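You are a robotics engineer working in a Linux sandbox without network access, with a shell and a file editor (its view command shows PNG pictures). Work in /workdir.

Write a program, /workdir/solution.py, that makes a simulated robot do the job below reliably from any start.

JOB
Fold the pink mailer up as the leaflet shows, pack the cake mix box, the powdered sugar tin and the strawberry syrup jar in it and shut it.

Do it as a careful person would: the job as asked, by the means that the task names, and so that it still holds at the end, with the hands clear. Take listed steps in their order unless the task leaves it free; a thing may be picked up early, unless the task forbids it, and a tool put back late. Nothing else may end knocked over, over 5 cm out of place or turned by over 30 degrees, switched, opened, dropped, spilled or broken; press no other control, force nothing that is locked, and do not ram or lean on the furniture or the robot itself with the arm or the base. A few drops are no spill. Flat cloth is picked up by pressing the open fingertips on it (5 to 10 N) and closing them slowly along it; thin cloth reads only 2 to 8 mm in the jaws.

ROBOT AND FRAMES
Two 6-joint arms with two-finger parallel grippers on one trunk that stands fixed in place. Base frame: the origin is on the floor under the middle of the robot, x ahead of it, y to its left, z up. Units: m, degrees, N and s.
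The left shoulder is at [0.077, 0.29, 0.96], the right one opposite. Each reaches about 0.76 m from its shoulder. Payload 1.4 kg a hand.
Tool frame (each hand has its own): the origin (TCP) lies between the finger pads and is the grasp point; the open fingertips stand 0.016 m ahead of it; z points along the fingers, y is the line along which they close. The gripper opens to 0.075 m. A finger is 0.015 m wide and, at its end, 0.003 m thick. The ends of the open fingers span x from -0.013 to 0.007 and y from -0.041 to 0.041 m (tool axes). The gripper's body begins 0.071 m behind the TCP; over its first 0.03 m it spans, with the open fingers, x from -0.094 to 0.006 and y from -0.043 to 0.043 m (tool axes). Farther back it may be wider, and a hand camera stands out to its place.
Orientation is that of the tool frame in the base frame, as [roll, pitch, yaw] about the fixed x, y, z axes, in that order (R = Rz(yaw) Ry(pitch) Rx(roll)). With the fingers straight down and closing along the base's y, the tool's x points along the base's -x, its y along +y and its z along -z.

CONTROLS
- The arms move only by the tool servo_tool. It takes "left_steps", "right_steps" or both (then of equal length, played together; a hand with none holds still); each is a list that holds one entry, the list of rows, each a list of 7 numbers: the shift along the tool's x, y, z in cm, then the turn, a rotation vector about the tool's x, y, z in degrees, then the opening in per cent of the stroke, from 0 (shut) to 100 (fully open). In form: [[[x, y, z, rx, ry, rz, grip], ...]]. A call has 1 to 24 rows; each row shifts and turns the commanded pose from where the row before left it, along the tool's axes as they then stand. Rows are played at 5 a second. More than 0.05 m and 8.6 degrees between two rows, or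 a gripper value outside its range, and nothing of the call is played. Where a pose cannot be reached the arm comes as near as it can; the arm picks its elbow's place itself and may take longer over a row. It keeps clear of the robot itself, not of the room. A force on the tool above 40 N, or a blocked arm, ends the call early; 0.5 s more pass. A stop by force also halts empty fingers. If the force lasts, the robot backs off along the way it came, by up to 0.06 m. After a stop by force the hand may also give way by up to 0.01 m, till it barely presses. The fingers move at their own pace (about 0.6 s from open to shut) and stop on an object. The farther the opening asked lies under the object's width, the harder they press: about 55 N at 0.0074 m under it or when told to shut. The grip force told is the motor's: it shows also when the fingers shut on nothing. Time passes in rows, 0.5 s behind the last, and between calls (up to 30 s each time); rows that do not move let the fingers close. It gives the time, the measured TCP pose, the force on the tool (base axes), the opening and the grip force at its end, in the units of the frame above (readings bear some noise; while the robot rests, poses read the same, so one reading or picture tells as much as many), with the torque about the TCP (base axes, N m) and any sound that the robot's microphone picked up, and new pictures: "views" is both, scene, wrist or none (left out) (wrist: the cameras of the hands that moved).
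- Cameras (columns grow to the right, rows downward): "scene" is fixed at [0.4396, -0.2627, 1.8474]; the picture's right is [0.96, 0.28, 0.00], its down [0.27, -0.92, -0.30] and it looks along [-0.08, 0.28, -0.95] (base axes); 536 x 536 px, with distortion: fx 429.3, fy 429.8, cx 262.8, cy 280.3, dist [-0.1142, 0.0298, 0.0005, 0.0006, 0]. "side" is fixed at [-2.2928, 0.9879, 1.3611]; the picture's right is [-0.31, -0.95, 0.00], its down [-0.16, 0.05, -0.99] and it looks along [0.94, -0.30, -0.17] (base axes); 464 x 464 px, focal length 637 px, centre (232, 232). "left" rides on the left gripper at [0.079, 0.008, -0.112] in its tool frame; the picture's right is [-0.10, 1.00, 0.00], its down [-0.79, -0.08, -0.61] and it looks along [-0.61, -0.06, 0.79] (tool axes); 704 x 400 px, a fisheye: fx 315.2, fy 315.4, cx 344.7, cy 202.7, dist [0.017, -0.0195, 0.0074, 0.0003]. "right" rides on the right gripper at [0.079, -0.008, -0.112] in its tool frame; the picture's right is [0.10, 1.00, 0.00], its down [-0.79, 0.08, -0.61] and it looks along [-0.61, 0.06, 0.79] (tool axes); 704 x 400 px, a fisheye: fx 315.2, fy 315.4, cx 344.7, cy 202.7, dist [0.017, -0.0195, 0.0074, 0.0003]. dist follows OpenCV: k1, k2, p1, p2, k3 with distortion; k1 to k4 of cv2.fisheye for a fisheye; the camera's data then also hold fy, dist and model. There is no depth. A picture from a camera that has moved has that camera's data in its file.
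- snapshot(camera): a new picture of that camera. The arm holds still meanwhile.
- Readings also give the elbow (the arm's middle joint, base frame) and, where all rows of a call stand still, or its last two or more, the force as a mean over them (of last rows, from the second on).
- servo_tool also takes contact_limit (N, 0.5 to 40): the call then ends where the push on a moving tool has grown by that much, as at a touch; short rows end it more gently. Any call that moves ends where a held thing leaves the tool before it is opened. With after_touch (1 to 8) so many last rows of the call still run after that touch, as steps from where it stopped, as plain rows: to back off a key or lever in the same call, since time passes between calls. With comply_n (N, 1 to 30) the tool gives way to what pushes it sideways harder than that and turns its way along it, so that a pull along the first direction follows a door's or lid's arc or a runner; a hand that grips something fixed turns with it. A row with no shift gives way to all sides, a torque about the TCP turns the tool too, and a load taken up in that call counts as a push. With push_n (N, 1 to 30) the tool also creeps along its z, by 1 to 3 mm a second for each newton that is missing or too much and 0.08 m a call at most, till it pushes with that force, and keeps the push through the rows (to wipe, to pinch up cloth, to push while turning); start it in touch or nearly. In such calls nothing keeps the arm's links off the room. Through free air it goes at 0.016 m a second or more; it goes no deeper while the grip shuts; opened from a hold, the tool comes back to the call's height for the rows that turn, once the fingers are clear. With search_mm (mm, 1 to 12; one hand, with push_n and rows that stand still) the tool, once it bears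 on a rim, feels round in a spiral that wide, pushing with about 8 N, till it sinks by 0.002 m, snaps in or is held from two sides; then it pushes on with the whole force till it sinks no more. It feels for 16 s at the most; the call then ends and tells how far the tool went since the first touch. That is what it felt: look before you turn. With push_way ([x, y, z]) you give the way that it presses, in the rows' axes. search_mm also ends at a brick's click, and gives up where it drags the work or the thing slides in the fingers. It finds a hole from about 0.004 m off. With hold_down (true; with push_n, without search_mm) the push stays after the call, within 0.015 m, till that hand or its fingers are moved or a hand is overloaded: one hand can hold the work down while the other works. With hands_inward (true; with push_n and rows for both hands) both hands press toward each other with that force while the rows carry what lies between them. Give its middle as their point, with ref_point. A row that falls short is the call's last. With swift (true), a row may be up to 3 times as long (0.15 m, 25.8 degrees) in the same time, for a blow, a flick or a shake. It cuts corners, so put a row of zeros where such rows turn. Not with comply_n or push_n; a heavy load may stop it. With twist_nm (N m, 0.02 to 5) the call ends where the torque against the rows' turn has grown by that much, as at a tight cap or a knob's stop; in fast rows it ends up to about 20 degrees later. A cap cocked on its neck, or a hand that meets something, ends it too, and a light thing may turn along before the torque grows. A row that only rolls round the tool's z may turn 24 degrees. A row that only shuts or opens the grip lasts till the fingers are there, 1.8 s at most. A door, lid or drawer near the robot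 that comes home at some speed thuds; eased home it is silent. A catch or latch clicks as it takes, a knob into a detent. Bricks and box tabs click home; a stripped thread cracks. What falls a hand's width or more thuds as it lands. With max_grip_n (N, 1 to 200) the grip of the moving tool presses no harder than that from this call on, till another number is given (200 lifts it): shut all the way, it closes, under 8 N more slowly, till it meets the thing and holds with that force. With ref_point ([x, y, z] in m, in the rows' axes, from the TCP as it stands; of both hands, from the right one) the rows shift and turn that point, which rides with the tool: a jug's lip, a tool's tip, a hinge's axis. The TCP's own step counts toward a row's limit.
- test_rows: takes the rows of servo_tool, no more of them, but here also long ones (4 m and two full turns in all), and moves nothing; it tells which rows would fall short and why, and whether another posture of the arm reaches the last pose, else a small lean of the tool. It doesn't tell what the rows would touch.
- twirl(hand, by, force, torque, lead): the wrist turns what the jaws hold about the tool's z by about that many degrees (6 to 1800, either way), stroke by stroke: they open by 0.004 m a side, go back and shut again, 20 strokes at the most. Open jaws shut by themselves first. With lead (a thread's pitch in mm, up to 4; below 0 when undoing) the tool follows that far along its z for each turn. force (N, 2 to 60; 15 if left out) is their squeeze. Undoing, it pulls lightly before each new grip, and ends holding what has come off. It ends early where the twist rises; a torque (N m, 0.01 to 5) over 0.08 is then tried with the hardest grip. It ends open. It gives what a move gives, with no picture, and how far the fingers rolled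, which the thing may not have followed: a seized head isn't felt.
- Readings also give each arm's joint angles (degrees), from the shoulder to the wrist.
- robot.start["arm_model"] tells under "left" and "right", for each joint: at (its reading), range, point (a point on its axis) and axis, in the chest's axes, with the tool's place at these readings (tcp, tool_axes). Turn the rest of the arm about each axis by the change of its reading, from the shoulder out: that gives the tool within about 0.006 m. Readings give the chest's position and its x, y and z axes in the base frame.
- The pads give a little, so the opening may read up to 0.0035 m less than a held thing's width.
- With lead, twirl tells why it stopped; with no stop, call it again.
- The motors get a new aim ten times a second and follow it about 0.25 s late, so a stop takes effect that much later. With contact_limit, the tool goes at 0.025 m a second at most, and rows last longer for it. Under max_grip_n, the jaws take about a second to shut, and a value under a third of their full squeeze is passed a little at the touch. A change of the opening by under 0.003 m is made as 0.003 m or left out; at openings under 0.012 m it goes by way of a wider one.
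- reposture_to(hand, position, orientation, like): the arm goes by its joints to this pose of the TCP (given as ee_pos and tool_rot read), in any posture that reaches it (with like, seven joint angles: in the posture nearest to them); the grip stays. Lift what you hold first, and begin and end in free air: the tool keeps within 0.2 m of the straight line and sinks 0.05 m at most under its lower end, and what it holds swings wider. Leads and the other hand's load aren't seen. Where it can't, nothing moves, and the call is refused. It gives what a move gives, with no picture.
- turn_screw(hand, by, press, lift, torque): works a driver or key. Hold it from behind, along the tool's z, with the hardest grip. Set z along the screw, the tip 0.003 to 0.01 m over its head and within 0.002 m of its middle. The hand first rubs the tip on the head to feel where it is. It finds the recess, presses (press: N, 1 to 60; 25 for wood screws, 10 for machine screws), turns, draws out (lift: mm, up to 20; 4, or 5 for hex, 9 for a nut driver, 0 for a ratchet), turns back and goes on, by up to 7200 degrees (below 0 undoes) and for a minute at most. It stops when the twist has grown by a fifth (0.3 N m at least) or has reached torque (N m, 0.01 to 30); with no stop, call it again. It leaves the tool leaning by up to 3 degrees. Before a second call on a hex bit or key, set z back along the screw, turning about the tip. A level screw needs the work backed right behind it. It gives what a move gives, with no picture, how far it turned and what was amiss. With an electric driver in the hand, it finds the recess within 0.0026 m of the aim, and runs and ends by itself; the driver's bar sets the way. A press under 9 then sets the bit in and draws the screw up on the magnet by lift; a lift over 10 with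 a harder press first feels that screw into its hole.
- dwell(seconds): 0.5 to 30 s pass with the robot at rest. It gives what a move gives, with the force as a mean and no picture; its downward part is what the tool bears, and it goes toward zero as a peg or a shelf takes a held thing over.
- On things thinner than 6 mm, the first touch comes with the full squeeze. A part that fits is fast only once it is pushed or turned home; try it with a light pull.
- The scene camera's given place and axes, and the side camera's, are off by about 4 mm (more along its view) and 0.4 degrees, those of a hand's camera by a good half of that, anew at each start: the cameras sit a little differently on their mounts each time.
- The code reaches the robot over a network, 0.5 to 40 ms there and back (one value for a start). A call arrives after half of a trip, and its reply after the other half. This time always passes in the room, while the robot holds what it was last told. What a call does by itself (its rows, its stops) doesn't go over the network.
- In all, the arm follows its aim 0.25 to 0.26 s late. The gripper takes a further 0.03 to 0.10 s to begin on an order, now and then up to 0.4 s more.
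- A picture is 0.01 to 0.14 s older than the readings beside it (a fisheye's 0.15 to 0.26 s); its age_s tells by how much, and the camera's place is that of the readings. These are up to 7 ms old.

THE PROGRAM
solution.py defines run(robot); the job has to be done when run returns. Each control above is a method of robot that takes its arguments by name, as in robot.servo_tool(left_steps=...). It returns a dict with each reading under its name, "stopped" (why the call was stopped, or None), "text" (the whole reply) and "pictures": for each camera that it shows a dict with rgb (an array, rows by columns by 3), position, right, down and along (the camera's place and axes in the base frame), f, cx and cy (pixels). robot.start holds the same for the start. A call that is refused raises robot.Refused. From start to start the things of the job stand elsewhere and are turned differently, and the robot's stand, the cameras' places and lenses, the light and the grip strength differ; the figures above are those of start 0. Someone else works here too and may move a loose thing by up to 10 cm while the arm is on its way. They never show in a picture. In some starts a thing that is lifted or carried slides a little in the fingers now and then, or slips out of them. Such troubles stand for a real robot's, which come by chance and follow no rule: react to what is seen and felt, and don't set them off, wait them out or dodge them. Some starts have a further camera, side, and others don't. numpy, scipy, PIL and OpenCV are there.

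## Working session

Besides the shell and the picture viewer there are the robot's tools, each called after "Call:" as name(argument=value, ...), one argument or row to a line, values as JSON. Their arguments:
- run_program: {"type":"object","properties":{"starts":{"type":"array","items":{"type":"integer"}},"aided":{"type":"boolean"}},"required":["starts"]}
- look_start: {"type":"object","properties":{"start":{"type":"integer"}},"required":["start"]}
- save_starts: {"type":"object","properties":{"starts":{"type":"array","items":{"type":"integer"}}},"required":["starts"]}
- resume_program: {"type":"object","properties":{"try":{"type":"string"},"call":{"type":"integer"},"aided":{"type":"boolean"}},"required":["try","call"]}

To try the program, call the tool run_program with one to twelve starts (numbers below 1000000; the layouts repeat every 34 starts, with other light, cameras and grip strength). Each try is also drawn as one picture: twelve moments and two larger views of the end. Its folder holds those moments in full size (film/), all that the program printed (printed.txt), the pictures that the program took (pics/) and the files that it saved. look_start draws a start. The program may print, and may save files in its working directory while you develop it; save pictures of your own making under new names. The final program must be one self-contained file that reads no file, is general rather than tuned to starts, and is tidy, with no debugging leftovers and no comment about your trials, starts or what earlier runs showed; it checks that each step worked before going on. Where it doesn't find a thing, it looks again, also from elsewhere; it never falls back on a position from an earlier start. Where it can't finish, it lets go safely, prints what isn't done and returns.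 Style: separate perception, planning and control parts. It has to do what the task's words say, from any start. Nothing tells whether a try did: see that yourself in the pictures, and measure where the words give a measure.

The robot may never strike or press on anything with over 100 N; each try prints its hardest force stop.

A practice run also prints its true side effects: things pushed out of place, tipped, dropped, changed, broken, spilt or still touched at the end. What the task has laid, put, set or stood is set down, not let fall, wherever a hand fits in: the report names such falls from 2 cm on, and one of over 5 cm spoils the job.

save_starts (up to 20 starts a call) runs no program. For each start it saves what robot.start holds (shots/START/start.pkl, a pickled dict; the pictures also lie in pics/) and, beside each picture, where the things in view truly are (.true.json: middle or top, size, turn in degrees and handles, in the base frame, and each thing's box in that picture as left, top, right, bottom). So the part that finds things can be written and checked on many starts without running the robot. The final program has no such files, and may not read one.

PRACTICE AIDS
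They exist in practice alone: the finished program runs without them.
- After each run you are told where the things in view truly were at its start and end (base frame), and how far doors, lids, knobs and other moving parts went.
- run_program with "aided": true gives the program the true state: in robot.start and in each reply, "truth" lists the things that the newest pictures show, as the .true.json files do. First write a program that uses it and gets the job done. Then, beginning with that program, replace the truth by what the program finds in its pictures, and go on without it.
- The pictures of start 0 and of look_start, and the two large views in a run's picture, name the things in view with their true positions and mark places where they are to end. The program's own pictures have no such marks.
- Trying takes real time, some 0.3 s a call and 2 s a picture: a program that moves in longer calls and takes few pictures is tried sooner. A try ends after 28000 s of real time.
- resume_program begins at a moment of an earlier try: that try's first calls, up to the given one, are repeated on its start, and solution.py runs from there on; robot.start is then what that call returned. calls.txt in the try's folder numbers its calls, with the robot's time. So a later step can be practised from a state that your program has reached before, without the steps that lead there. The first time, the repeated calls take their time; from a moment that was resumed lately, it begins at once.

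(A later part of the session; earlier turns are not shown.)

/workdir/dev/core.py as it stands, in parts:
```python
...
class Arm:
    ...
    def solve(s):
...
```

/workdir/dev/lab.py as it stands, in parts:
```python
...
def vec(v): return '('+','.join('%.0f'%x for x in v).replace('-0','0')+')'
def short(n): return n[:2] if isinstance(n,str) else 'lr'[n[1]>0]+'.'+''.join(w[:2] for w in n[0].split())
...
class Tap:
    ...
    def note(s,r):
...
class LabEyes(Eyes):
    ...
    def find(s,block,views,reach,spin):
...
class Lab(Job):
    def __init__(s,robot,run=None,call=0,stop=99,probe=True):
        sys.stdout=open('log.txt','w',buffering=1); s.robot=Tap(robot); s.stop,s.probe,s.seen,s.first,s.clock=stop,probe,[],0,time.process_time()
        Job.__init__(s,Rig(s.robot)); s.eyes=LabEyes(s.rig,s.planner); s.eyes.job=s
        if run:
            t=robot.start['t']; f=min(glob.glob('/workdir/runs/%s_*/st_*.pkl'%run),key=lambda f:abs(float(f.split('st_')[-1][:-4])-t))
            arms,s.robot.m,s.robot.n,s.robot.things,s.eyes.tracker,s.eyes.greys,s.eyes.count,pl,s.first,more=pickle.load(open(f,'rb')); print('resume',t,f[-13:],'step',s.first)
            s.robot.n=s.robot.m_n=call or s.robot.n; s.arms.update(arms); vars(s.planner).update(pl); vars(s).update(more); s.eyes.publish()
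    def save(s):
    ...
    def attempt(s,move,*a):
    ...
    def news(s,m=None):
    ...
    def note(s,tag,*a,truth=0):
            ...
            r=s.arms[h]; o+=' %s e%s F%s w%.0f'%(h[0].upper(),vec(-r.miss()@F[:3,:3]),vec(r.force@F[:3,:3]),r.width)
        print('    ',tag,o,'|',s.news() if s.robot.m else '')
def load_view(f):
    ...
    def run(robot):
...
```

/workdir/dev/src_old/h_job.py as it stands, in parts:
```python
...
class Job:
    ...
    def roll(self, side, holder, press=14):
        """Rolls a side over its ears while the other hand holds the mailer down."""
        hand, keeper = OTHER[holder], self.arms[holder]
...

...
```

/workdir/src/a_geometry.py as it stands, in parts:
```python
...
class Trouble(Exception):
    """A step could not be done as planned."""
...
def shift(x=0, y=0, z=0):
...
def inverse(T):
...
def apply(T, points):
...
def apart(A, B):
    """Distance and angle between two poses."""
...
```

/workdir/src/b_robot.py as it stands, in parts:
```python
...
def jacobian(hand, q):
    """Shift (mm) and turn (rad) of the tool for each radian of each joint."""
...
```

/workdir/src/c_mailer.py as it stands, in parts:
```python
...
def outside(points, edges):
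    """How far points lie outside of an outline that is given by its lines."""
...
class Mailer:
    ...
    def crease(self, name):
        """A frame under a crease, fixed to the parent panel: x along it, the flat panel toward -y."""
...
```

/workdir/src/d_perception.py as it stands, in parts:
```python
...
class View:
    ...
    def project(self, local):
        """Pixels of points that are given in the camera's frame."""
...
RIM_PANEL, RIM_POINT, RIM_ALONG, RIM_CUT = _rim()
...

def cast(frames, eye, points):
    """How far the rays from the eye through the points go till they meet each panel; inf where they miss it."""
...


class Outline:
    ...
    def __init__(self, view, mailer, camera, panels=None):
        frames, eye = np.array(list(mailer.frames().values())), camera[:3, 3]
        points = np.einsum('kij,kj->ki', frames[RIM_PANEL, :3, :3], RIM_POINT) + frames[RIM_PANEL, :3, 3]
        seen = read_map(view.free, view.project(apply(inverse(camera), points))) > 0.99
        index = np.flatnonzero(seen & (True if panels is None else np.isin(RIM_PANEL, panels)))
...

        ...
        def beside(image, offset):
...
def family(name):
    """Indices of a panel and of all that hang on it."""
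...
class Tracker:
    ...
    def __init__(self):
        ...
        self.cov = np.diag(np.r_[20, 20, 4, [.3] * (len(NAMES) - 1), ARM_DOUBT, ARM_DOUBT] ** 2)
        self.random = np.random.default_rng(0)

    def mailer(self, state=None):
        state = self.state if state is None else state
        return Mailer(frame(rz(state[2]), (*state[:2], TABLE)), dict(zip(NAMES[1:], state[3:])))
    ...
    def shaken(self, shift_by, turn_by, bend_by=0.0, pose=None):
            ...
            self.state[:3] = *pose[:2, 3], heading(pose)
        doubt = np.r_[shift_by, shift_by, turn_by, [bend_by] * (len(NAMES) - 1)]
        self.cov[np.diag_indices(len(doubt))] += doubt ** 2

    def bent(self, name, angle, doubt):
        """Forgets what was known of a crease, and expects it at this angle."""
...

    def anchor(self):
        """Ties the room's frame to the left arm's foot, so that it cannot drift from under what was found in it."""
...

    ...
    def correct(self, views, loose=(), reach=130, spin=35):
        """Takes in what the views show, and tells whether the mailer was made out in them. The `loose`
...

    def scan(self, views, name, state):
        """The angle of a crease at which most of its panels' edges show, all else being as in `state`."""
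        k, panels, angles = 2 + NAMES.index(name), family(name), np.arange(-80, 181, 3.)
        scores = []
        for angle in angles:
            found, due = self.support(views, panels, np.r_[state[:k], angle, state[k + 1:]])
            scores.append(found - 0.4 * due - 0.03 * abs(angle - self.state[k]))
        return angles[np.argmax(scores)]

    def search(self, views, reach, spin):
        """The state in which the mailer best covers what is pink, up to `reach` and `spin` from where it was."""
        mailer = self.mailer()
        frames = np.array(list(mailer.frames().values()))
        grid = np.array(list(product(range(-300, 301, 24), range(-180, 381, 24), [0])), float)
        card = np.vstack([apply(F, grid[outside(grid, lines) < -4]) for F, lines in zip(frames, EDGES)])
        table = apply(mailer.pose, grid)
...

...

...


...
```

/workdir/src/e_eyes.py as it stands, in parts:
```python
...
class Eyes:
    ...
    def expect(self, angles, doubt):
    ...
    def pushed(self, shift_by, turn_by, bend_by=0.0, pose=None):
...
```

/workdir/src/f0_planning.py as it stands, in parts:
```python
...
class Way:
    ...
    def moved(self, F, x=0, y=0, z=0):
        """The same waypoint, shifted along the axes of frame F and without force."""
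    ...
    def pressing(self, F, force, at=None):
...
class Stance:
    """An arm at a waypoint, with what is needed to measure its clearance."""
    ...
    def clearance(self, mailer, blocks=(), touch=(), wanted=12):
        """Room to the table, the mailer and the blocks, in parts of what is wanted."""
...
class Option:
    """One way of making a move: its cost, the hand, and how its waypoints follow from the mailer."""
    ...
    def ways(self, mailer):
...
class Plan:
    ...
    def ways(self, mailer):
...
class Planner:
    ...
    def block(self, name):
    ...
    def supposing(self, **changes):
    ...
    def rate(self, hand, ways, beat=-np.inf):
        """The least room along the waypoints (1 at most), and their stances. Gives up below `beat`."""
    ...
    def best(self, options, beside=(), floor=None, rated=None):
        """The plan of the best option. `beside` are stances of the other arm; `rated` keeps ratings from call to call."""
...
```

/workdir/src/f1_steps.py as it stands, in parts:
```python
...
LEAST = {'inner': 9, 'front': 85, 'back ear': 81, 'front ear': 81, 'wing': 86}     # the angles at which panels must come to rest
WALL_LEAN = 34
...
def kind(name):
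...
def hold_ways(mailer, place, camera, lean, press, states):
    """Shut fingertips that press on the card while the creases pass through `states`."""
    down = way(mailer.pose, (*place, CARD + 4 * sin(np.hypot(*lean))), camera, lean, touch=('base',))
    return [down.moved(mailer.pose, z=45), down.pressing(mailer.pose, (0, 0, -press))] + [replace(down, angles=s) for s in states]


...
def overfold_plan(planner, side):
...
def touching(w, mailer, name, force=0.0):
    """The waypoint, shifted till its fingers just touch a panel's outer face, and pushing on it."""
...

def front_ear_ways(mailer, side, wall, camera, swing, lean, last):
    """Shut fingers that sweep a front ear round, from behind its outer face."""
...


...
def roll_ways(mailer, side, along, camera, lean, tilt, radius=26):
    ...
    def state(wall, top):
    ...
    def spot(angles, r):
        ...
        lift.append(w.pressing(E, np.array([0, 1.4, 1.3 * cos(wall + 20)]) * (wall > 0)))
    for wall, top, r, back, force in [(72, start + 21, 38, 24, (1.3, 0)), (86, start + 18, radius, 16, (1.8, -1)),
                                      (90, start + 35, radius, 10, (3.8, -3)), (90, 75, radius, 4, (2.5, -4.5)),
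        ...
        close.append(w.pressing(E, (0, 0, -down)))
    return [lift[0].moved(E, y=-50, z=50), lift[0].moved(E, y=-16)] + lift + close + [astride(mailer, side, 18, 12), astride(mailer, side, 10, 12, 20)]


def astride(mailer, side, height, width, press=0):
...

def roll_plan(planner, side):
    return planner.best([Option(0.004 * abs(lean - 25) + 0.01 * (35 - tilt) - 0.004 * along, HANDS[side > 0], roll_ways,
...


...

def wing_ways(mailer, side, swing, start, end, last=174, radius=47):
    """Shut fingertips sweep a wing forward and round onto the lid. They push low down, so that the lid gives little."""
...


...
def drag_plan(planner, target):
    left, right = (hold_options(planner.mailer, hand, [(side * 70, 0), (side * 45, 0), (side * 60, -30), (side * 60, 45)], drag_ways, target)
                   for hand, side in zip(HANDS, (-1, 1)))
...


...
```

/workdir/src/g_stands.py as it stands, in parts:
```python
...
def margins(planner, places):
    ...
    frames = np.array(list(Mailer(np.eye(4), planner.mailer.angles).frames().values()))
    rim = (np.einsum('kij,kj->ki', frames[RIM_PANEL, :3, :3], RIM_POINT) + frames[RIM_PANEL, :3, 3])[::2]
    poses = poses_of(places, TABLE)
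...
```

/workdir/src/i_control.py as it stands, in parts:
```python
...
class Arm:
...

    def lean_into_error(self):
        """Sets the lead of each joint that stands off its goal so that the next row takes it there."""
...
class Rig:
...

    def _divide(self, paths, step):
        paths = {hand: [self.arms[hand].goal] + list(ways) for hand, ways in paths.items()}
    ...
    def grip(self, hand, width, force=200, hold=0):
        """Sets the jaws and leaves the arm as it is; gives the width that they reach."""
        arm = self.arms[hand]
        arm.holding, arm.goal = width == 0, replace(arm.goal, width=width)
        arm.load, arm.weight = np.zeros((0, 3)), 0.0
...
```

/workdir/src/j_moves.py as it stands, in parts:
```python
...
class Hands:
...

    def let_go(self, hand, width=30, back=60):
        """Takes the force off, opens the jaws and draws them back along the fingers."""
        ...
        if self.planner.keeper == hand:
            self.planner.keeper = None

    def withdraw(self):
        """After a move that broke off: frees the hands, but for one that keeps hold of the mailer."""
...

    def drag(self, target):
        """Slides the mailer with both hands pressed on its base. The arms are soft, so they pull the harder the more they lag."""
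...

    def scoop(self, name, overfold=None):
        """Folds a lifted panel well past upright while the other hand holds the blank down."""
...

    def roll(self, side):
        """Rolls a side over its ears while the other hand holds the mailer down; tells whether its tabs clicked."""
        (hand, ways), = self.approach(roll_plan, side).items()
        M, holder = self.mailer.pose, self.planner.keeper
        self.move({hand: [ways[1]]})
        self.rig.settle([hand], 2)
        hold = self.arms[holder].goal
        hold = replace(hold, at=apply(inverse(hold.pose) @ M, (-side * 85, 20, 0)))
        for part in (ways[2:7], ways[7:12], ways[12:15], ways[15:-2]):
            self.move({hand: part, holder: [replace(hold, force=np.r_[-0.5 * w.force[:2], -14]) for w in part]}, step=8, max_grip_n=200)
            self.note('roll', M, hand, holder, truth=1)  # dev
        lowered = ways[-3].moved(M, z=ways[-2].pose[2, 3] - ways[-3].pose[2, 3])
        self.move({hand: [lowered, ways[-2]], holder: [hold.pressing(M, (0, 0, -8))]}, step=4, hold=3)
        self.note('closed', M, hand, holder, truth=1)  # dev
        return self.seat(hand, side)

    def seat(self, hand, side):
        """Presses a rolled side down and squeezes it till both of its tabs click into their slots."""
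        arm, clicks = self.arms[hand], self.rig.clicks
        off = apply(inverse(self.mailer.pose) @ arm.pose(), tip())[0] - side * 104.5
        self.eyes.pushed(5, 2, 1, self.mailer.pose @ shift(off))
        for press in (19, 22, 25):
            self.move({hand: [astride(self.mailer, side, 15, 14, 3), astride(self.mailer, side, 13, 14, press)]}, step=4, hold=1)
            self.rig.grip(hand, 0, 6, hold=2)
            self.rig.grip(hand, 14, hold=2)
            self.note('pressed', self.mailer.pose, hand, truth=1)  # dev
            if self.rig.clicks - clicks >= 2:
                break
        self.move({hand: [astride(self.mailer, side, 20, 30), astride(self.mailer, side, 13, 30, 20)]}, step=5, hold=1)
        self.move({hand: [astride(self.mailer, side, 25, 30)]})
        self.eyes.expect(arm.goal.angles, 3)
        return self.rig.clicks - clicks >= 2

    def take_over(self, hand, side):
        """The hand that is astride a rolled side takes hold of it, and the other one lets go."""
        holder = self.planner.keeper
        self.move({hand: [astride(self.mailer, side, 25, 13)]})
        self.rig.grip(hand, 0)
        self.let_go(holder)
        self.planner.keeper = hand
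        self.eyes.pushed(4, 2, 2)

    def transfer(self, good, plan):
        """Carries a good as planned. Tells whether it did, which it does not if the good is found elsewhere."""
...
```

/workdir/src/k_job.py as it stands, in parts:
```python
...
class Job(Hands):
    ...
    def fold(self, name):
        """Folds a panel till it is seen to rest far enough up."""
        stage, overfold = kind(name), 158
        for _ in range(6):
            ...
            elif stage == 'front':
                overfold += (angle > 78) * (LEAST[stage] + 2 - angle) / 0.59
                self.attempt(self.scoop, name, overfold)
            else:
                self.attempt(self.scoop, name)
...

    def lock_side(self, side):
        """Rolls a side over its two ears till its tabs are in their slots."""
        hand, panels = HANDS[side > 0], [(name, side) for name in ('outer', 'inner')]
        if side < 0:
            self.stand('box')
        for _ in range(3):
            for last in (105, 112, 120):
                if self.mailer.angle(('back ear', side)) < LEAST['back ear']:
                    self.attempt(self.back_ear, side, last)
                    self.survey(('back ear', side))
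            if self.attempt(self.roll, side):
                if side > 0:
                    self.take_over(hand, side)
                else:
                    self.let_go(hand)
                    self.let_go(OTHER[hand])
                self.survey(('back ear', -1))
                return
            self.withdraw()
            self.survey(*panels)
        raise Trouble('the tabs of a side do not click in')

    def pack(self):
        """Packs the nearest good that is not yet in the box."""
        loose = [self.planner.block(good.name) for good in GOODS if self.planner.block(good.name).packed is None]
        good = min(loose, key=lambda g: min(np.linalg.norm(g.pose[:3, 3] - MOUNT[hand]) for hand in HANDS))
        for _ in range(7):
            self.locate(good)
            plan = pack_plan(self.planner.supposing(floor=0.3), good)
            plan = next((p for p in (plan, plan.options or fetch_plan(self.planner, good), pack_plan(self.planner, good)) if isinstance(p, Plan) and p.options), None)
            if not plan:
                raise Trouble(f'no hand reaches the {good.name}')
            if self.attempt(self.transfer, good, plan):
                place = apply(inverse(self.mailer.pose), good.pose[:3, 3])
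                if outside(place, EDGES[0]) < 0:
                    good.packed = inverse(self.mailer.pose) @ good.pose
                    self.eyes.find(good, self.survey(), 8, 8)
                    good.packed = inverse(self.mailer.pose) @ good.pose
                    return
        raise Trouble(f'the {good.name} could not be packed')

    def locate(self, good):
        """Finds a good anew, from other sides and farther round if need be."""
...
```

```bash
cd /workdir && cat tools/ed.py && cat > /tmp/e1.py <<'E'
from ed import *
edit('src/d_perception.py',
('''        self.random = np.random.default_rng(0)

    def mailer''','''        self.random = np.random.default_rng(0)
        self.locked = set()     # creases that can no longer move

    def mailer'''),
('''[bend_by] * (len(NAMES) - 1)]
        self.cov[np.diag''','''[bend_by * (name not in self.locked) for name in NAMES[1:]]]
        self.cov[np.diag'''),
('''    def anchor(self):''','''    def lock(self, names):
        """These creases stand square for good."""
        for name in names:
            self.bent(name, 90, 0.3)
            self.locked.add(name)

    def anchor(self):'''))
sub('src/d_perception.py','    def scan(self','    def search(','''    def scan(self, views, name, state):
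        """The angle of a crease at which most of its panels' edges show, all else being as in `state`.
        Edges that other panels account for tell nothing."""
        k, panels, angles = 2 + NAMES.index(name), family(name), np.arange(-80, 181, 3.)
        scores = -0.12 * np.minimum(np.abs(angles - self.state[k]), 25) - 0.02 * np.abs(angles - self.state[k])
        for view in views:
            frames, camera = np.array(list(self.mailer(state).frames().values())), self.camera(view, state)
            others = view.project(apply(inverse(camera), rim_points(frames)[~np.isin(RIM_PANEL, panels)]))
            for i, angle in enumerate(angles):
                outline = self.outline(view, panels, np.r_[state[:k], angle, state[k + 1:]])
                found = outline.found()
                scores[i] += 0.6 * (cdist(outline.at[found], others).min(1) > 6).sum() - 0.4 * (~found).sum()
        return angles[np.argmax(scores)]

''')
edit('src/d_perception.py',
('''def cast(frames''','''def rim_points(frames):
    return np.einsum('kij,kj->ki', frames[RIM_PANEL, :3, :3], RIM_POINT) + frames[RIM_PANEL, :3, 3]


def cast(frames'''),
("points = np.einsum('kij,kj->ki', frames[RIM_PANEL, :3, :3], RIM_POINT) + frames[RIM_PANEL, :3, 3]\n        seen","points = rim_points(frames)\n        seen"))
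edit('src/g_stands.py',("(np.einsum('kij,kj->ki', frames[RIM_PANEL, :3, :3], RIM_POINT) + frames[RIM_PANEL, :3, 3])[::2]","rim_points(frames)[::2]"))
edit('dev/lab.py',("'/workdir/runs/%s_*/st_*.pkl'%run","'/workdir/runs/%s*/st_*.pkl'%run"),
("s.arms.update(arms);","s.eyes.tracker.locked=getattr(s.eyes.tracker,'locked',set()); s.arms.update(arms);"))
E
PYTHONPATH=tools python3 /tmp/e1.py; grep -v lag runs/072_start30/log.txt | sed -n '/== 6 /,$p' | cut -c1-150 | grep -E "^   [0-9]{3}|==" | head -24
```

```text
def edit(p,*pairs):
    p='/workdir/'+p; s=open(p).read()
    for a,b in pairs:
        assert s.count(a)>=1,(p,a); s=s.replace(a,b)
    open(p,'w').write(s)
def sub(p,a,b,new):
    p='/workdir/'+p; s=open(p).read(); i=s.index(a); j=s.index(b,i) if b else len(s); open(p,'w').write(s[:i]+new+s[j:])
== 6 fold[('front ear', 1)] t=479 call 282 cpu 69
   083  r.frea+85 | r.frea=94
== 7 fold[('front ear', -1)] t=513 call 300 cpu 78
   085  r.frea+86 | 
   087  c(-11,0,10) r.frea+86 | M(371,98,-77)
   089  ba-3 li+3 r.frea+87 | 
   091  c(-7,0,9) ba-3 li+3 r.frea+86 | M(375,98,-78)
   093  ba-3 li+3 r.frea+87 | 
   095  c(-4,1,8) ba-3 li+3 fl-3 r.frea+86 | 
   097  ba-3 li+3 fl-3 r.frea+87 | 
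   099  c(-2,0,6) ba-3 li+3 fl-3 r.frea+86 | M(379,97,-81)
   101  ba-3 li+3 fl-3 r.frea+87 | 
   103  c(-2,1,6) ba-3 li+3 fl-3 r.frea+87 | 
   105  ba-3 li+3 fl-3 r.frea+87 | 
   107  c(-1,0,5) ba-3 li+3 fl-3 r.frea+87 | 
   109  ba-3 li+3 fl-3 r.frea+87 | 
   111  c(0,0,5) ba-3 li+3 fl-3 r.frea+87 | M(382,97,-83)
   113  r.frea+87 | 
   115  ba-3 li+3 fl-3 r.frea+87 l.frea-95 | l.frea=91
   117  ba-3 li+3 r.frea+87 l.frea-95 | 
   119  ba-3 li+3 r.frea+86 l.frea-99 | l.frea=96
   121  ba-3 li+3 r.frea+86 l.frea-99 | 
   123  ba-3 li+3 r.frea+86 l.frea-102 | l.frea=99
   125  ba-3 li+3 r.frea+86 l.frea-102 | 
```

```bash
cd /workdir && cat > /tmp/t1.py <<'E'
import sys; sys.path.insert(0,'/workdir/dev')
from lab import *
def test(run,nums,name,expect):
    L=[load_view(glob.glob('runs/%s/v_%03d*.pkl'%(run,n))[0]) for n in nums]; tr,m=L[0][1],L[0][2]; tr.locked=set()
    m=load_view(glob.glob('runs/%s/v_%03d*.pkl'%(run,nums[-1]))[0])[2]
    for n in NAMES[1:]:
        if abs(tr.mailer().angle(n)-m.angle(n))>30: tr.bent(n,m.angle(n),3)
    tr.bent(name,expect,6); t=time.time(); ok=tr.correct([l[0] for l in L],[name]); print(run[-2:],nums,short(name),'exp',expect,'true %.0f got %.0f'%(m.angle(name),tr.mailer().angle(name)),ok,'%.1fs'%(time.time()-t))
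test('072_start30',(83,84),('front ear',1),88)
test('072_start30',(115,116),('front ear',-1),88)
test('072_start30',(119,120),('front ear',-1),88)
test('072_start30',(83,84),('front ear',-1),88)
test('072_start30',(83,84),('front ear',1),60)
test('072_start30',(83,84),('back ear',1),30)
test('072_start22',(30,31),'front',88)
test('072_start22',(34,35),'front',80)
test('072_start22',(26,27),'front',40)
test('072_start22',(34,35),('back ear',1),88)
test('072_start22',(34,35),('front ear',1),88)
test('072_start22',(73,),('outer',1),90)
E
python3 /tmp/t1.py
```

```text
30 (83, 84) r.frea exp 88 true 94 got 95 True 1.8s
30 (115, 116) l.frea exp 88 true 91 got 92 True 0.6s
30 (119, 120) l.frea exp 88 true 96 got 96 True 0.5s
30 (83, 84) l.frea exp 88 true -42 got -43 True 1.9s
30 (83, 84) r.frea exp 60 true 94 got 95 True 1.8s
30 (83, 84) r.baea exp 30 true 88 got 87 True 1.7s
22 (30, 31) fr exp 88 true 77 got 78 True 0.6s
22 (34, 35) fr exp 80 true 90 got 91 True 0.6s
22 (26, 27) fr exp 40 true 14 got 16 True 0.6s
22 (34, 35) r.baea exp 88 true 0 got -1 True 0.7s
22 (34, 35) r.frea exp 88 true -25 got -25 True 0.7s
22 (73,) r.ou exp 90 true 43 got 85 True 2.6s
```

```bash
cd /workdir && cat > /tmp/e2.py <<'E'
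from ed import *
edit('src/i_control.py',
('''    def lean_into_error(self):''','''    def force_for(self, miss):
        """The force that would make up for a miss of the working point."""
        J = jacobian(self.hand, self.q)
        J = J[:3] + np.cross(J[3:].T, self.goal.pose[:3, :3] @ self.goal.at).T
        return np.linalg.solve(J / STIFFNESS @ J.T, miss)

    def lean_into_error(self):'''),
('''    def _divide(self''','''    def steer(self, hand, ways, beside=lambda w: {}, most=3.0, astray=20, **options):
        """Takes a hand that works against card through the waypoints one by one, and makes up by up to
        `most` N for what it misses. `beside` gives the other hand's path for each waypoint."""
        arm, extra = self.arms[hand], np.zeros(3)
        for w in ways:
            w = replace(w, force=w.force + extra)
            self.move({hand: [w], **beside(w)}, **options)
            if np.linalg.norm(arm.miss()) > astray:
                raise Trouble('a hand is caught on something')
            extra = np.clip(extra + 0.6 * arm.force_for(arm.miss()), -most, most)
            self.trace(hand, extra)  # dev

    def _divide(self'''))
edit('src/f1_steps.py',
("[(side * 70, 0), (side * 45, 0), (side * 60, -30), (side * 60, 45)]","[(side * 140, 0), (side * 130, -30), (side * 140, 35), (side * 90, -40), (side * 75, 30)]"),
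("touch=('base',))\n    return [down.moved(mailer.pose, z=45)","touch=('base', ('outer', 1), ('outer', -1)))\n    return [down.moved(mailer.pose, z=45)"))
sub('src/f1_steps.py','    for wall, top, r, back, force in [(72','    return [lift[0].moved(E, y=-50','''    for wall, top, r, back, width, force in [(72, 21, 38, 24, 52, (1.3, 0)), (86, 18, radius, 20, 56, (1.8, -1)), (90, 35, radius, 18, 60, (3.8, -3)),
                                             (90, 75 - start, radius, 15, 62, (2.5, -4.5)), (90, 95 - start, radius, 14, 62, (1.2, -5))]:
        angles = state(wall, start + max(top, 18))
        w = way(E, spot(angles, r), camera, (lean, -back), width, finger, angles=angles, touch=touch)
        lift.append(touching(w, mailer, inner).pressing(E, (0, *force)))
    close = []
    for t, (top, r, back, slack, down) in zip(np.linspace(0, 1, 5), [(115, 0, 10, 9, 5), (135, 2, 4, 6, 5), (148, 8, 0, 4, 4), (156, 20, 0, 3, 2), (160, 33, 0, 3, 1)]):
        angles = state(90, top)
        point = spot(angles, radius + r) * (1 - t, 1, 1) + (t * side * 10, 0, 0)
        w = way(E, point, camera, (lean + t * (-side * WALL_LEAN - lean), -back), point[1] + 1.5 + slack, finger, angles=angles,
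                touch=touch + (('front ear', side), ('back ear', side), 'palm'))
        close.append(w.pressing(E, (0, 0, -down)))
''')
edit('src/f1_steps.py',("return [lift[0].moved(E, y=-50, z=50), lift[0].moved(E, y=-16)] + lift + close + [astride(mailer, side, 18, 12), astride(mailer, side, 10, 12, 20)]",
"return [lift[0].moved(E, y=-50, z=50), lift[0].moved(E, y=-16)] + lift + close + [astride(mailer, side, 18, 13), astride(mailer, side, 10, 13, 20)]"),
('''def roll_plan(''','''def seat_ways(mailer, side):
    down = astride(mailer, side, 20, 44)
    return [down.moved(down.pose, z=-85), down]


def seat_plan(planner, side):
    return planner.best([Option(0, HANDS[side > 0], seat_ways, side)])


def roll_plan('''))
sub('src/j_moves.py','    def roll(self','    def take_over','''    def roll(self, side):
        """Rolls a side over its ears while the other hand holds the mailer down; tells whether its tabs clicked."""
        (hand, ways), = self.approach(roll_plan, side).items()
        M, holder = self.mailer.pose, self.planner.keeper
        self.move({hand: [ways[1]]})
        self.rig.settle([hand], 2)
        hold = self.arms[holder].goal
        hold = replace(hold, at=apply(inverse(hold.pose) @ M, (-side * 85, 20, 0)))

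        def holding(w):
            return {holder: [replace(hold, force=np.r_[-0.5 * w.force[:2], -14])]}

        self.move({hand: ways[2:5], **holding(ways[4])}, step=8, max_grip_n=200)
        self.eyes.expect({('outer', side): 60, ('inner', side): 60}, 25)
        self.rig.steer(hand, ways[5:-2], holding, step=8)
        lowered = ways[-3].moved(M, z=ways[-2].pose[2, 3] - ways[-3].pose[2, 3])
        self.move({hand: [lowered, ways[-2]], holder: [hold.pressing(M, (0, 0, -8))]}, step=4, hold=3)
        self.note('closed', M, hand, holder, truth=1)  # dev
        return self.seat(hand, side)

    def reseat(self, side):
        """Goes astride a side that is rolled but not locked, and seats it."""
        (hand, ways), = self.approach(seat_plan, side).items()
        self.move({hand: [ways[1]]}, step=10, hold=1, contact_limit=12)
        return self.seat(hand, side)

    def seat(self, hand, side):
        """Squeezes a rolled side till its tabs stand over their slots and presses it down; tells whether both clicked."""
        arm, clicks = self.arms[hand], self.rig.clicks
        if abs(arm.miss()[2]) > 10 or not 6 < self.rig.grip(hand, 0, 35) < 12:
            raise Trouble('the side is not between the jaws')
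        off = apply(inverse(self.mailer.pose) @ arm.pose(), tip())[0] - side * 104.5
        self.eyes.pushed(5, 2, 1, self.mailer.pose @ shift(off))
        self.eyes.expect({('outer', side): 90, ('rim', side): 70, ('inner', side): 108}, 4)
        for squeeze, press in ((7, 21), (4, 24), (14, 27), (7, 29)):
            self.move({hand: [astride(self.mailer, side, 18, 9)]}, step=4)
            self.rig.grip(hand, 0, 35)
            self.note('squeezed', self.mailer.pose, hand, truth=2)  # dev
            self.rig.grip(hand, 0, squeeze)
            self.move({hand: [astride(self.mailer, side, 15, 9, 5), astride(self.mailer, side, 13, 9, press)]}, step=4, hold=2)
            self.note('pressed', self.mailer.pose, hand, truth=2)  # dev
            self.rig.grip(hand, 14, hold=2)
            self.note('opened', self.mailer.pose, hand, truth=2)  # dev
            if self.rig.clicks - clicks >= 2:
                self.move({hand: [astride(self.mailer, side, 20, 30), astride(self.mailer, side, 13, 30, 20)]}, step=5, hold=1)
                break
        self.move({hand: [astride(self.mailer, side, 25, 30)]})
        return self.rig.clicks - clicks >= 2

''')
sub('src/j_moves.py','    def scoop(self','    def front_ear','''    def scoop(self, name, crush=0):
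        """Folds a lifted panel well past upright while the other hand holds the blank down."""
        (hand, ways), (other, holding) = self.approach(scoop_plan, name).items()
        E, hold, press, last = self.mailer.crease(name), holding[2], -holding[1].force[2], ways[-1].angles[name]
        self.move({hand: [ways[1].moved(E, z=8)], other: [hold.moved(E, z=9)]})
        self.rig.settle([hand], 2)
        self.rig.settle([other], 4, 2)
        self.note('above', E, hand, other)  # dev
        self.move({hand: [ways[1]], other: [hold, holding[1]]}, step=8)
        self.move({hand: [ways[1].moved(E, y=7), ways[2]]}, step=8)
        self.move({hand: ways[3:], other: [replace(hold, force=np.r_[-0.6 * w.force[:2], -press]) for w in ways[3:]]}, step=12, hold=4)
        self.note('fold', E, hand, other, truth=1)  # dev
        back = [replace(w.moved(E), width=48) for w in ways[:1:-1] if w.angles[name] > 86]
        back = {hand: back + [back[-1].moved(E, y=-6, z=55)]}
        if crush:
            self.move({hand: [ways[-1].pressing(E, (0, 1.5, -9))]})
            self.move({other: [hold, holding[0]]}, step=20)
            self.overfold(hand, crush)
            self.move(back, step=20)
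        else:
            self.move({**back, other: [hold.pressing(E, (0, 0, -8))]}, step=25)
            self.move({other: [hold, holding[0]]}, step=20)
        self.eyes.expect({name: 87 if crush else 0.59 * (last - 12)}, 6)

    def overfold(self, hand, force):
        """The other hand joins the one that has folded the front wall, and each presses it down with this force."""
        E, pressed, other = self.mailer.crease('front'), self.arms[hand].goal, OTHER[hand]
        self.eyes.expect({'front': 138}, 6)
        plan = overfold_plan(self.planner.supposing(keeper=hand), -np.sign(apply(inverse(E), pressed.pose[:3, 3])[0]))
        if not plan.options:
            raise Trouble('the second hand does not reach the front wall')
        over, touch, down = plan.ways(self.mailer)[other]
        self.go({other: over})
        self.move({other: [touch.moved(E, z=8)]})
        self.rig.settle([other], 2)
        for part in (0.5, 1):
            self.move({other: [blend_ways(touch, down, part * force / 28).pressing(E, (0, 0, -part * force))],
                       hand: [pressed.moved(E, y=0.2 * part * force, z=-0.4 * part * force).pressing(E, (0, 0, -part * force))]}, step=8, hold=int(4 * part))
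        self.note('crush %d' % force, E, hand, other, truth=1)  # dev
        self.move({other: [touch, over.moved(E, y=-6, z=15)], hand: [pressed]}, step=20)
        self.go({other: PARKED[other]})
        self.eyes.expect({('front ear', side): -20 for side in SIDES}, 10)

''')
edit('src/k_job.py',
("stage, overfold = kind(name), 158","stage, crush = kind(name), 23"),
('''                overfold += (angle > 78) * (LEAST[stage] + 2 - angle) / 0.59
                self.attempt(self.scoop, name, overfold)
''','''                self.attempt(self.scoop, name, crush)
                crush = min(crush + 3, 30)
'''))
sub('src/k_job.py','    def lock_side','    def pack(self','''    def lock_side(self, side):
        """Rolls a side over its two ears till its tabs are in their slots."""
        hand, (outer, rim, inner) = HANDS[side > 0], [(name, side) for name in ('outer', 'rim', 'inner')]
        if side < 0:
            self.stand('box')
        for _ in range(4):
            rolled = self.mailer.angle(outer) > 80 and self.mailer.angle(rim) + self.mailer.angle(inner) > 160
            for last in (105, 112, 120):
                if not rolled and self.mailer.angle(('back ear', side)) < LEAST['back ear']:
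                    self.attempt(self.back_ear, side, last)
                    self.survey(('back ear', side))
            if self.attempt(self.reseat if rolled else self.roll, side):
                self.eyes.tracker.lock([outer, rim, inner, ('front ear', side), ('back ear', side)])
                if side > 0:
                    self.take_over(hand, side)
                    self.survey(('back ear', -1))
                else:
                    self.let_go(hand)
                    self.let_go(OTHER[hand])
                    self.survey()
                return
            self.withdraw()
            self.survey(outer, inner, outer)
        raise Trouble('the tabs of a side do not click in')

''')
edit('dev/lab.py',
("s.eyes.job=s\n","s.eyes.job=s; s.rig.trace=lambda h,x: s.note('  x'+vec(x),s.mailer.pose,h,truth=s.probe>1)\n"),
("print('    ',tag,o,'|',s.news() if s.robot.m else '')","""print('    ',tag,o,'|',s.news() if s.robot.m else '',*(['%.1f/%.1f/%.1f'%(s.robot.m.angle(('outer',k)),s.robot.m.angle(('rim',k)),sum(s.robot.m.angle((n,k)) for n in('outer','rim','inner'))) for k in [SIDES[HANDS.index(a[1])]*-1]] if truth>1 and s.robot.m else []))"""))
E
PYTHONPATH=tools python3 /tmp/e2.py; tools/exp "'072_start22',360,stop=14,probe=2"
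```

```text
(no output)
```

Call:
resume_program(
  try="072_start22",
  call=360,
  aided=true,
)

```text
start 22: the program ran to its end; ended at 727 s after 120 calls; force stops 5, the hardest at 116 N; side effects: none; picture: runs/073_start22/film.png
truly, at the start (base frame, m): pink mailer middle [0.404, 0.204, 0.741], turned -93.0 degrees; cake mix box middle [0.551, -0.144, 0.766], turned 13.0 degrees; pink mailer inside top [0.408, 0.204, 0.743], turned -93.0 degrees; powdered sugar tin middle [0.552, -0.235, 0.766], turned -2.0 degrees; strawberry syrup jar middle [0.596, -0.311, 0.773], turned 10.0 degrees; pink mailer right front ear middle [0.295, 0.075, 0.741], turned to -0.0 degrees (shut 90.0, open 0.0); pink mailer right outer wall middle [0.396, 0.06, 0.741], turned to 0.0 degrees (shut 90.0, open 0.0); pink mailer front wall middle [0.301, 0.21, 0.741], turned to 0.0 degrees (shut 90.0, open 0.0); pink mailer right wall top middle [0.394, 0.02, 0.741], turned to 0.0 degrees (shut 90.0, open 0.0); pink mailer right inner wall middle [0.392, -0.019, 0.741], turned to 0.0 degrees (shut 90.0, open 0.0); pink mailer right back ear middle [0.498, 0.064, 0.741], turned to 0.0 degrees (shut 90.0, open 0.0); pink mailer back wall middle [0.507, 0.199, 0.741], turned to -0.0 degrees (shut 90.0, open 0.0); pink mailer left front ear middle [0.31, 0.345, 0.741], turned to -0.0 degrees (shut 90.0, open 0.0); pink mailer left outer wall middle [0.412, 0.349, 0.741], turned to 0.0 degrees (shut 90.0, open 0.0); small goods board middle [0.566, -0.227, 0.746], turned 10.0 degrees; pink mailer right lid wing middle [0.602, 0.069, 0.741], turned to 0.0 degrees (shut 90.0, open 0.0)
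truly, at the end (base frame, m): pink mailer middle [0.399, 0.111, 0.741], turned -91.0 degrees; cake mix box middle [0.551, -0.144, 0.766], turned 13.0 degrees; pink mailer inside top [0.403, 0.111, 0.743], turned -91.0 degrees; powdered sugar tin middle [0.552, -0.235, 0.766], turned -2.0 degrees; strawberry syrup jar middle [0.596, -0.311, 0.773], turned 10.0 degrees; pink mailer left lid wing middle [0.468, 0.235, 0.88], turned to -1.2 degrees (shut 90.0, open 0.0); pink mailer left wall top middle [0.4, 0.216, 0.814], turned to 93.8 degrees (shut 90.0, open 0.0); pink mailer left front ear middle [0.364, 0.216, 0.777], turned to 89.6 degrees (shut 90.0, open 0.0); pink mailer left outer wall middle [0.4, 0.22, 0.778], turned to 89.6 degrees (shut 90.0, open 0.0); pink mailer left inner wall middle [0.4, 0.212, 0.778], turned to 85.6 degrees (shut 90.0, open 0.0); pink mailer left back ear middle [0.437, 0.216, 0.777], turned to 89.6 degrees (shut 90.0, open 0.0); pink mailer tuck flap middle [0.467, 0.11, 0.977], turned to 0.0 degrees (shut 90.0, open 0.0); pink mailer front wall middle [0.332, 0.112, 0.778], turned to 89.4 degrees (shut 90.0, open 0.0); pink mailer lid middle [0.467, 0.11, 0.879], turned to -0.1 degrees (shut 90.0, open 0.0); small goods board middle [0.566, -0.227, 0.746], turned 10.0 degrees; pink mailer back wall middle [0.466, 0.11, 0.778], turned to 89.7 degrees (shut 90.0, open 0.0)
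truly, parts that move: pink mailer right front ear turns from 90 (shut) to 0 (open) degrees: -0 at the start, -43.4 to 172 on the way, 89.6 at the end; pink mailer right outer wall turns from 90 (shut) to 0 (open) degrees: 0 at the start, 0 to 90.4 on the way, 89.7 at the end; pink mailer front wall turns from 90 (shut) to 0 (open) degrees: 0 at the start, 0 to 153.9 on the way, 89.4 at the end; pink mailer right wall top turns from 90 (shut) to 0 (open) degrees: 0 at the start, -0.3 to 84 on the way, 80 at the end; pink mailer right inner wall turns from 90 (shut) to 0 (open) degrees: 0 at the start, 0 to 140.5 on the way, 99.4 at the end; pink mailer right back ear turns from 90 (shut) to 0 (open) degrees: 0 at the start, 0 to 155.1 on the way, 89.6 at the end; pink mailer back wall turns from 90 (shut) to 0 (open) degrees: -0 at the start, -0 to 92 on the way, 89.7 at the end; pink mailer left front ear turns from 90 (shut) to 0 (open) degrees: -0 at the start, -43.4 to 172 on the way, 89.6 at the end
```

```bash
cd /workdir && tools/log | cut -c1-170
```

```text
resume 593.5 /st_593.5.pkl step 10
== 10 lock_side[-1] t=594 call 360 cpu 0
 -360  rollL 0.96 (-263,0,5) cam-79 lean(-35,-32)
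   079  d(-3,0,0) r.baea-8 r.ou-3 | M(381,96,-89) fr=88 ba=90 r.frea=90 r.baea=90 r.ou=90 r.ri=82 r.in=98 l.frea=92 l.baea=88 l.in=18
       x(-1,1,1)  L e(2,4,2) F(-2,2,0) w10 | M(376,96,-88) l.ou=31 l.ri=12 l.in=41
       x(-2,2,1)  L e(3,2,2) F(-2,2,1) w30 | l.ou=55 l.ri=11 l.in=38
       x(-1,2,1)  L e(4,-3,1) F(-1,2,1) w52 | l.ou=73 l.ri=7 l.in=32
       x(0,2,-1)  L e(1,-6,-1) F(-2,-1,2) w55 | l.ou=86 l.ri=6 l.in=28
       x(0,2,0)  L e(-1,-6,-5) F(-3,-1,4) w60 | l.baea=90 l.ou=90 l.ri=16 l.in=42
       x(1,1,0)  L e(-3,-6,-4) F(-2,-1,5) w63 | l.ri=40
       x(1,1,0)  L e(-4,-6,-5) F(-1,-1,4) w63 | l.ri=67
       x(1,2,0)  L e(4,-1,0) F(0,-2,5) w41 | l.ou=84 l.ri=72 l.in=49
       x(1,2,1)  L e(4,-3,-1) F(1,-1,2) w35 | l.frea=89 l.ou=87 l.ri=74 l.in=65
       x(2,2,-1)  L e(2,-5,-1) F(1,-3,2) w32 | l.ri=85
       x(2,2,-1)  L e(1,0,0) F(1,0,2) w32 | l.ou=89 l.ri=93
       x(2,2,-1)  L e(3,7,5) F(1,0,2) w32 | l.ri=96
!! 624.3 row 7 (left hand): the held thing left the tool
     closed  L e(3,3,3) F(1,-1,2) w14 R e(1,-5,-3) F(2,1,8) w8 | l.ri=69 l.in=109
     squeezed  L e(0,2,3) F(-2,0,3) w8 |  90.1/70.8/270.2
     pressed  L e(1,0,3) F(-2,-7,26) w9 | l.ri=72 90.3/72.2/270.4
!! 631.9 row 1 (left hand): the force on the tool passed its limit at 42 N (the readings are from after the stop)
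    631.9 heard: click, click
A move broke off: stopped in row 1 (left hand): the force on the tool passed its limit at 42 N (the readings are from after the stop); the commanded pose is now the measu
   080  r.baea-8 l.frea+3 | l.ri=93 l.in=86
 -411  seatL 1.00 (-105,10,20) cam-90 lean(0,-34)
   081  li-4 r.baea-9 | 
     squeezed  L e(0,0,1) F(0,-1,4) w9 |  89.7/93.4/270.1
     pressed  L e(0,-3,2) F(-1,-8,26) w9 |  89.9/93.4/270.3
!! 657.6 row 1 (left hand): the force on the tool passed its limit at 99 N (the readings are from after the stop)
A move broke off: stopped in row 1 (left hand): the force on the tool passed its limit at 99 N (the readings are from after the stop); the commanded pose is now the measu
   082  d(-7,2,-1) li-4 r.baea-8 l.frea+11 l.baea+12 l.ou-8 l.in-8 | 
 -432  seatL 1.00 (-104,10,20) cam-90 lean(0,-34)
   083  d(-3,-5,1) ba+3 li-6 r.baea-8 l.frea+12 l.baea+14 l.ou-6 l.in-8 | 
     squeezed  L e(1,-1,-1) F(0,-3,5) w9 |  89.9/94.1/270.3
     pressed  L e(0,-2,0) F(0,-7,26) w9 |  90.0/94.1/270.4
!! 683.4 row 1 (left hand): the force on the tool passed its limit at 78 N (the readings are from after the stop)
A move broke off: stopped in row 1 (left hand): the force on the tool passed its limit at 78 N (the readings are from after the stop); the commanded pose is now the measu
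   084  d(-5,0,0) ba+4 li-5 r.baea-8 l.frea+10 l.baea+11 | 
 -453  seatL 1.00 (-104,10,20) cam-90 lean(0,-34)
   085  ba+3 li-7 r.baea-8 r.wi-3 l.frea+10 l.baea+11 | 
     squeezed  L e(0,0,1) F(0,-3,5) w9 |  90.0/93.7/270.4
     pressed  L e(0,-2,2) F(-1,-7,28) w9 |  90.0/93.7/270.4
!! 708.8 row 1 (left hand): the force on the tool passed its limit at 116 N (the readings are from after the stop)
A move broke off: stopped in row 1 (left hand): the force on the tool passed its limit at 116 N (the readings are from after the stop); the commanded pose is now the meas
   086  ba+4 li-7 r.baea-8 r.wi-3 l.frea+9 l.baea+11 | 
Stopped: the tabs of a side do not click in. Not done: rolling a side in, packing the goods, folding a wing, shutting the lid
!! 727.4 row 15 (right hand): the arm was blocked
The arms stay where they are: stopped in row 15 (right hand): the arm was blocked; the commanded pose is now the measured one
END t=727 M(399,111,-90.6) r.frea=90 r.ou=90 fr=89 r.ri=80 r.in=99 r.baea=90 ba=90 l.frea=90 l.ou=90 l.ri=94 l.baea=90 l.in=86
```

```bash
cd /workdir && sed -n '398,412p' runs/073_start22/calls.txt | cut -c1-260; grep -n "" runs/072_start22/calls.txt | sed -n '383,390p' | cut -c1-200
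```

```text
398 628.0 s snapshot
399 628.7 s servo_tool
400 631.1 s servo_tool
401 631.1 s snapshot
402 631.9 s servo_tool
403 632.7 s servo_tool
404 634.0 s servo_tool
405 635.0 s servo_tool
406 636.2 s servo_tool
407 636.9 s servo_tool
408 637.9 s servo_tool
409 638.8 s servo_tool
410 640.0 s servo_tool
411 642.2 s servo_tool
412 642.2 s snapshot
383:383 626.6 s snapshot
384:384 629.8 s servo_tool
385:385 635.8 s servo_tool
386:386 636.9 s servo_tool
387:387 637.0 s snapshot
388:388 640.6 s servo_tool
389:389 642.8 s servo_tool
390:390 644.0 s servo_tool
```

```bash
cd /workdir
cat > /tmp/e3.py <<'E'
from ed import *
edit('src/i_control.py',
('''        """Sets the jaws and leaves the arm as it is; gives the width that they reach."""
        arm = self.arms[hand]
''','''        """Sets the jaws and leaves the arm as it is; gives the width that they reach. They open only on an arm that does not press."""
        arm = self.arms[hand]
        if width and arm.holding and arm.goal.force.any():
            self.move({hand: [arm.goal.moved(arm.goal.pose)]})
'''))
sub('src/j_moves.py','    def seat(self','    def take_over','''    def seat(self, hand, side):
        """Squeezes a rolled side till its tabs stand over their slots, and presses it down till both click."""
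        arm, clicks = self.arms[hand], self.rig.clicks
        if abs(arm.miss()[2]) > 10 or not 6 < self.rig.grip(hand, 0, 35) < 12:
            raise Trouble('the side is not between the jaws')
        off = apply(inverse(self.mailer.pose) @ arm.pose(), tip())[0] - side * 104.5
        self.eyes.pushed(5, 2, 1, self.mailer.pose @ shift(off))
        self.eyes.expect({('outer', side): 90, ('rim', side): 70, ('inner', side): 108}, 4)

        def press(force):
            ways = [astride(self.mailer, side, height, arm.goal.width, n) for height, n in ((15, 4), (13, force))]
            self.move({hand: ways}, step=4, hold=1)
            self.note('pressed', self.mailer.pose, hand, truth=2)  # dev
            self.move({hand: [astride(self.mailer, side, 17, arm.goal.width)]})

        for squeeze, force in ((5, 21), (7, 24), (4, 27), (5, 29)):
            self.rig.grip(hand, 0, 35)
            self.rig.grip(hand, 0, squeeze)
            press(force)
            self.rig.grip(hand, 14 if self.rig.clicks == clicks else 30)
            press(force)
            if self.rig.clicks - clicks >= 2:
                break
        self.move({hand: [astride(self.mailer, side, 25, 30)]})

''')
edit('src/j_moves.py',("        return self.seat(hand, side)","        self.seat(hand, side)"),("holds the mailer down; tells whether its tabs clicked.","holds the mailer down."))
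sub('src/k_job.py','    def lock_side','    def pack(self','''    def lock_side(self, side):
        """Rolls a side over its two ears till its tabs have clicked into their slots."""
        hand, (outer, rim, inner) = HANDS[side > 0], [(name, side) for name in ('outer', 'rim', 'inner')]
        if side < 0:
            self.stand('box')
        clicks = self.rig.clicks
        for _ in range(4):
            rolled = self.mailer.angle(outer) > 80 and self.mailer.angle(rim) + self.mailer.angle(inner) > 160
            for last in (105, 112, 120):
                if not rolled and self.mailer.angle(('back ear', side)) < LEAST['back ear']:
                    self.attempt(self.back_ear, side, last)
                    self.survey(('back ear', side))
            self.attempt(self.reseat if rolled else self.roll, side)
            if self.rig.clicks - clicks >= 2:
                break
            self.withdraw()
            self.survey(outer, inner, outer)
        else:
            raise Trouble('the tabs of a side do not click in')
        self.eyes.tracker.lock([outer, rim, inner, ('front ear', side), ('back ear', side)])
        if side > 0:
            self.attempt(self.take_over, side)
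            self.survey(('back ear', -1))
        else:
            self.withdraw(HANDS)
            self.survey()

''')
sub('src/j_moves.py','    def let_go(self','    def drag(self','''    def let_go(self, hand):
        """Takes the force off, opens the jaws a little and draws them back till they are clear."""
        arm = self.arms[hand]
        if self.planner.keeper == hand:
            self.planner.keeper = None
        self.move({hand: [Way(arm.pose(), arm.goal.width)]})
        self.rig.grip(hand, min(OPEN, max(arm.width + 12, 28)))
        here = arm.goal
        ends = [here.moved(here.pose, z=-back).moved(np.eye(4), z=up) for back, up in ((40, 0), (60, 0), (80, 0), (25, 45), (60, 30), (0, 70))]
        for end in sorted(ends, key=lambda w: -self.planner.rate(hand, [replace(w, room=20)])[0])[:1]:
            self.move({hand: [here.moved(here.pose, z=-20), end]}, step=20)

    def withdraw(self, hands=None):
        """Frees the hands that are near things; without `hands`, all but one that keeps hold of the mailer."""
        for hand in hands or set(HANDS) - {self.planner.keeper}:
            arm = self.arms[hand]
            if arm.holding or Stance(arm, Way(arm.pose(), arm.width)).clearance(self.mailer, self.planner.blocks, (), 20) < 1:
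                try:
                    self.let_go(hand)
                except Stopped:
                    pass
        self.eyes.pushed(8, 3, 2)

''')
edit('src/j_moves.py',("for hand in hands or set(HANDS) - {self.planner.keeper}:","for hand in hands or [h for h in HANDS if h != self.planner.keeper]:"),
("""        for end in sorted(ends, key=lambda w: -self.planner.rate(hand, [replace(w, room=20)])[0])[:1]:
            self.move({hand: [here.moved(here.pose, z=-20), end]}, step=20)
""","""        end = max(ends, key=lambda w: self.planner.rate(hand, [replace(w, room=20)])[0])
        self.move({hand: [here.moved(here.pose, z=-20), end]}, step=20)
"""))
sub('src/j_moves.py','    def take_over','    def transfer','''    def take_over(self, side):
        """The hand at a rolled side takes hold of it, and the other one lets go."""
        hand, down = HANDS[side > 0], astride(self.mailer, side, 25, 13)
        if apart(self.arms[hand].pose(), down.pose)[0] > 15:
            self.move({hand: self.approach(seat_plan, side)[hand][1:]}, step=10)
        self.move({hand: [down]})
        self.rig.grip(hand, 0)
        self.let_go(OTHER[hand])
        self.planner.keeper = hand

''')
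edit('src/k_job.py',("        self.planner.keeper = None\n        self.withdraw()\n","        self.withdraw(HANDS)\n"))
sub('src/k_job.py','    def pack(self','    def locate','''    def pack(self):
        """Packs the nearest good that is not yet in the box."""
        loose = [self.planner.block(good.name) for good in GOODS if self.planner.block(good.name).packed is None]
        good = min(loose, key=lambda g: min(np.linalg.norm(g.pose[:3, 3] - MOUNT[hand]) for hand in HANDS))
        for _ in range(7):
            self.locate(good)
            self.attempt(self.transfer, good, transfer_plan(self.planner, good))
            if self.holds(good):
                self.eyes.find(good, self.survey(), 10, 8)
                good.packed = inverse(self.mailer.pose) @ good.pose
                return
        raise Trouble(f'the {good.name} could not be packed')

    def holds(self, good):
        return outside(apply(inverse(self.mailer.pose), good.pose[:3, 3]), EDGES[0]) < 0

''')
edit('src/f1_steps.py',("def wing_ways(",'''def transfer_plan(planner, good):
    """Into the box if there is ample room for that; else nearer by first."""
    direct = pack_plan(planner, good)
    nearer = direct if direct.value > 0.3 else fetch_plan(planner, good)
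    if not (nearer.options or direct.options):
        raise Trouble(f'no hand reaches the {good.name}')
    return nearer if nearer.options else direct


def wing_ways('''))
E
PYTHONPATH=tools python3 /tmp/e3.py; tools/exp "'072_start22',360,stop=14,probe=1"
```

```text
(no output)
```

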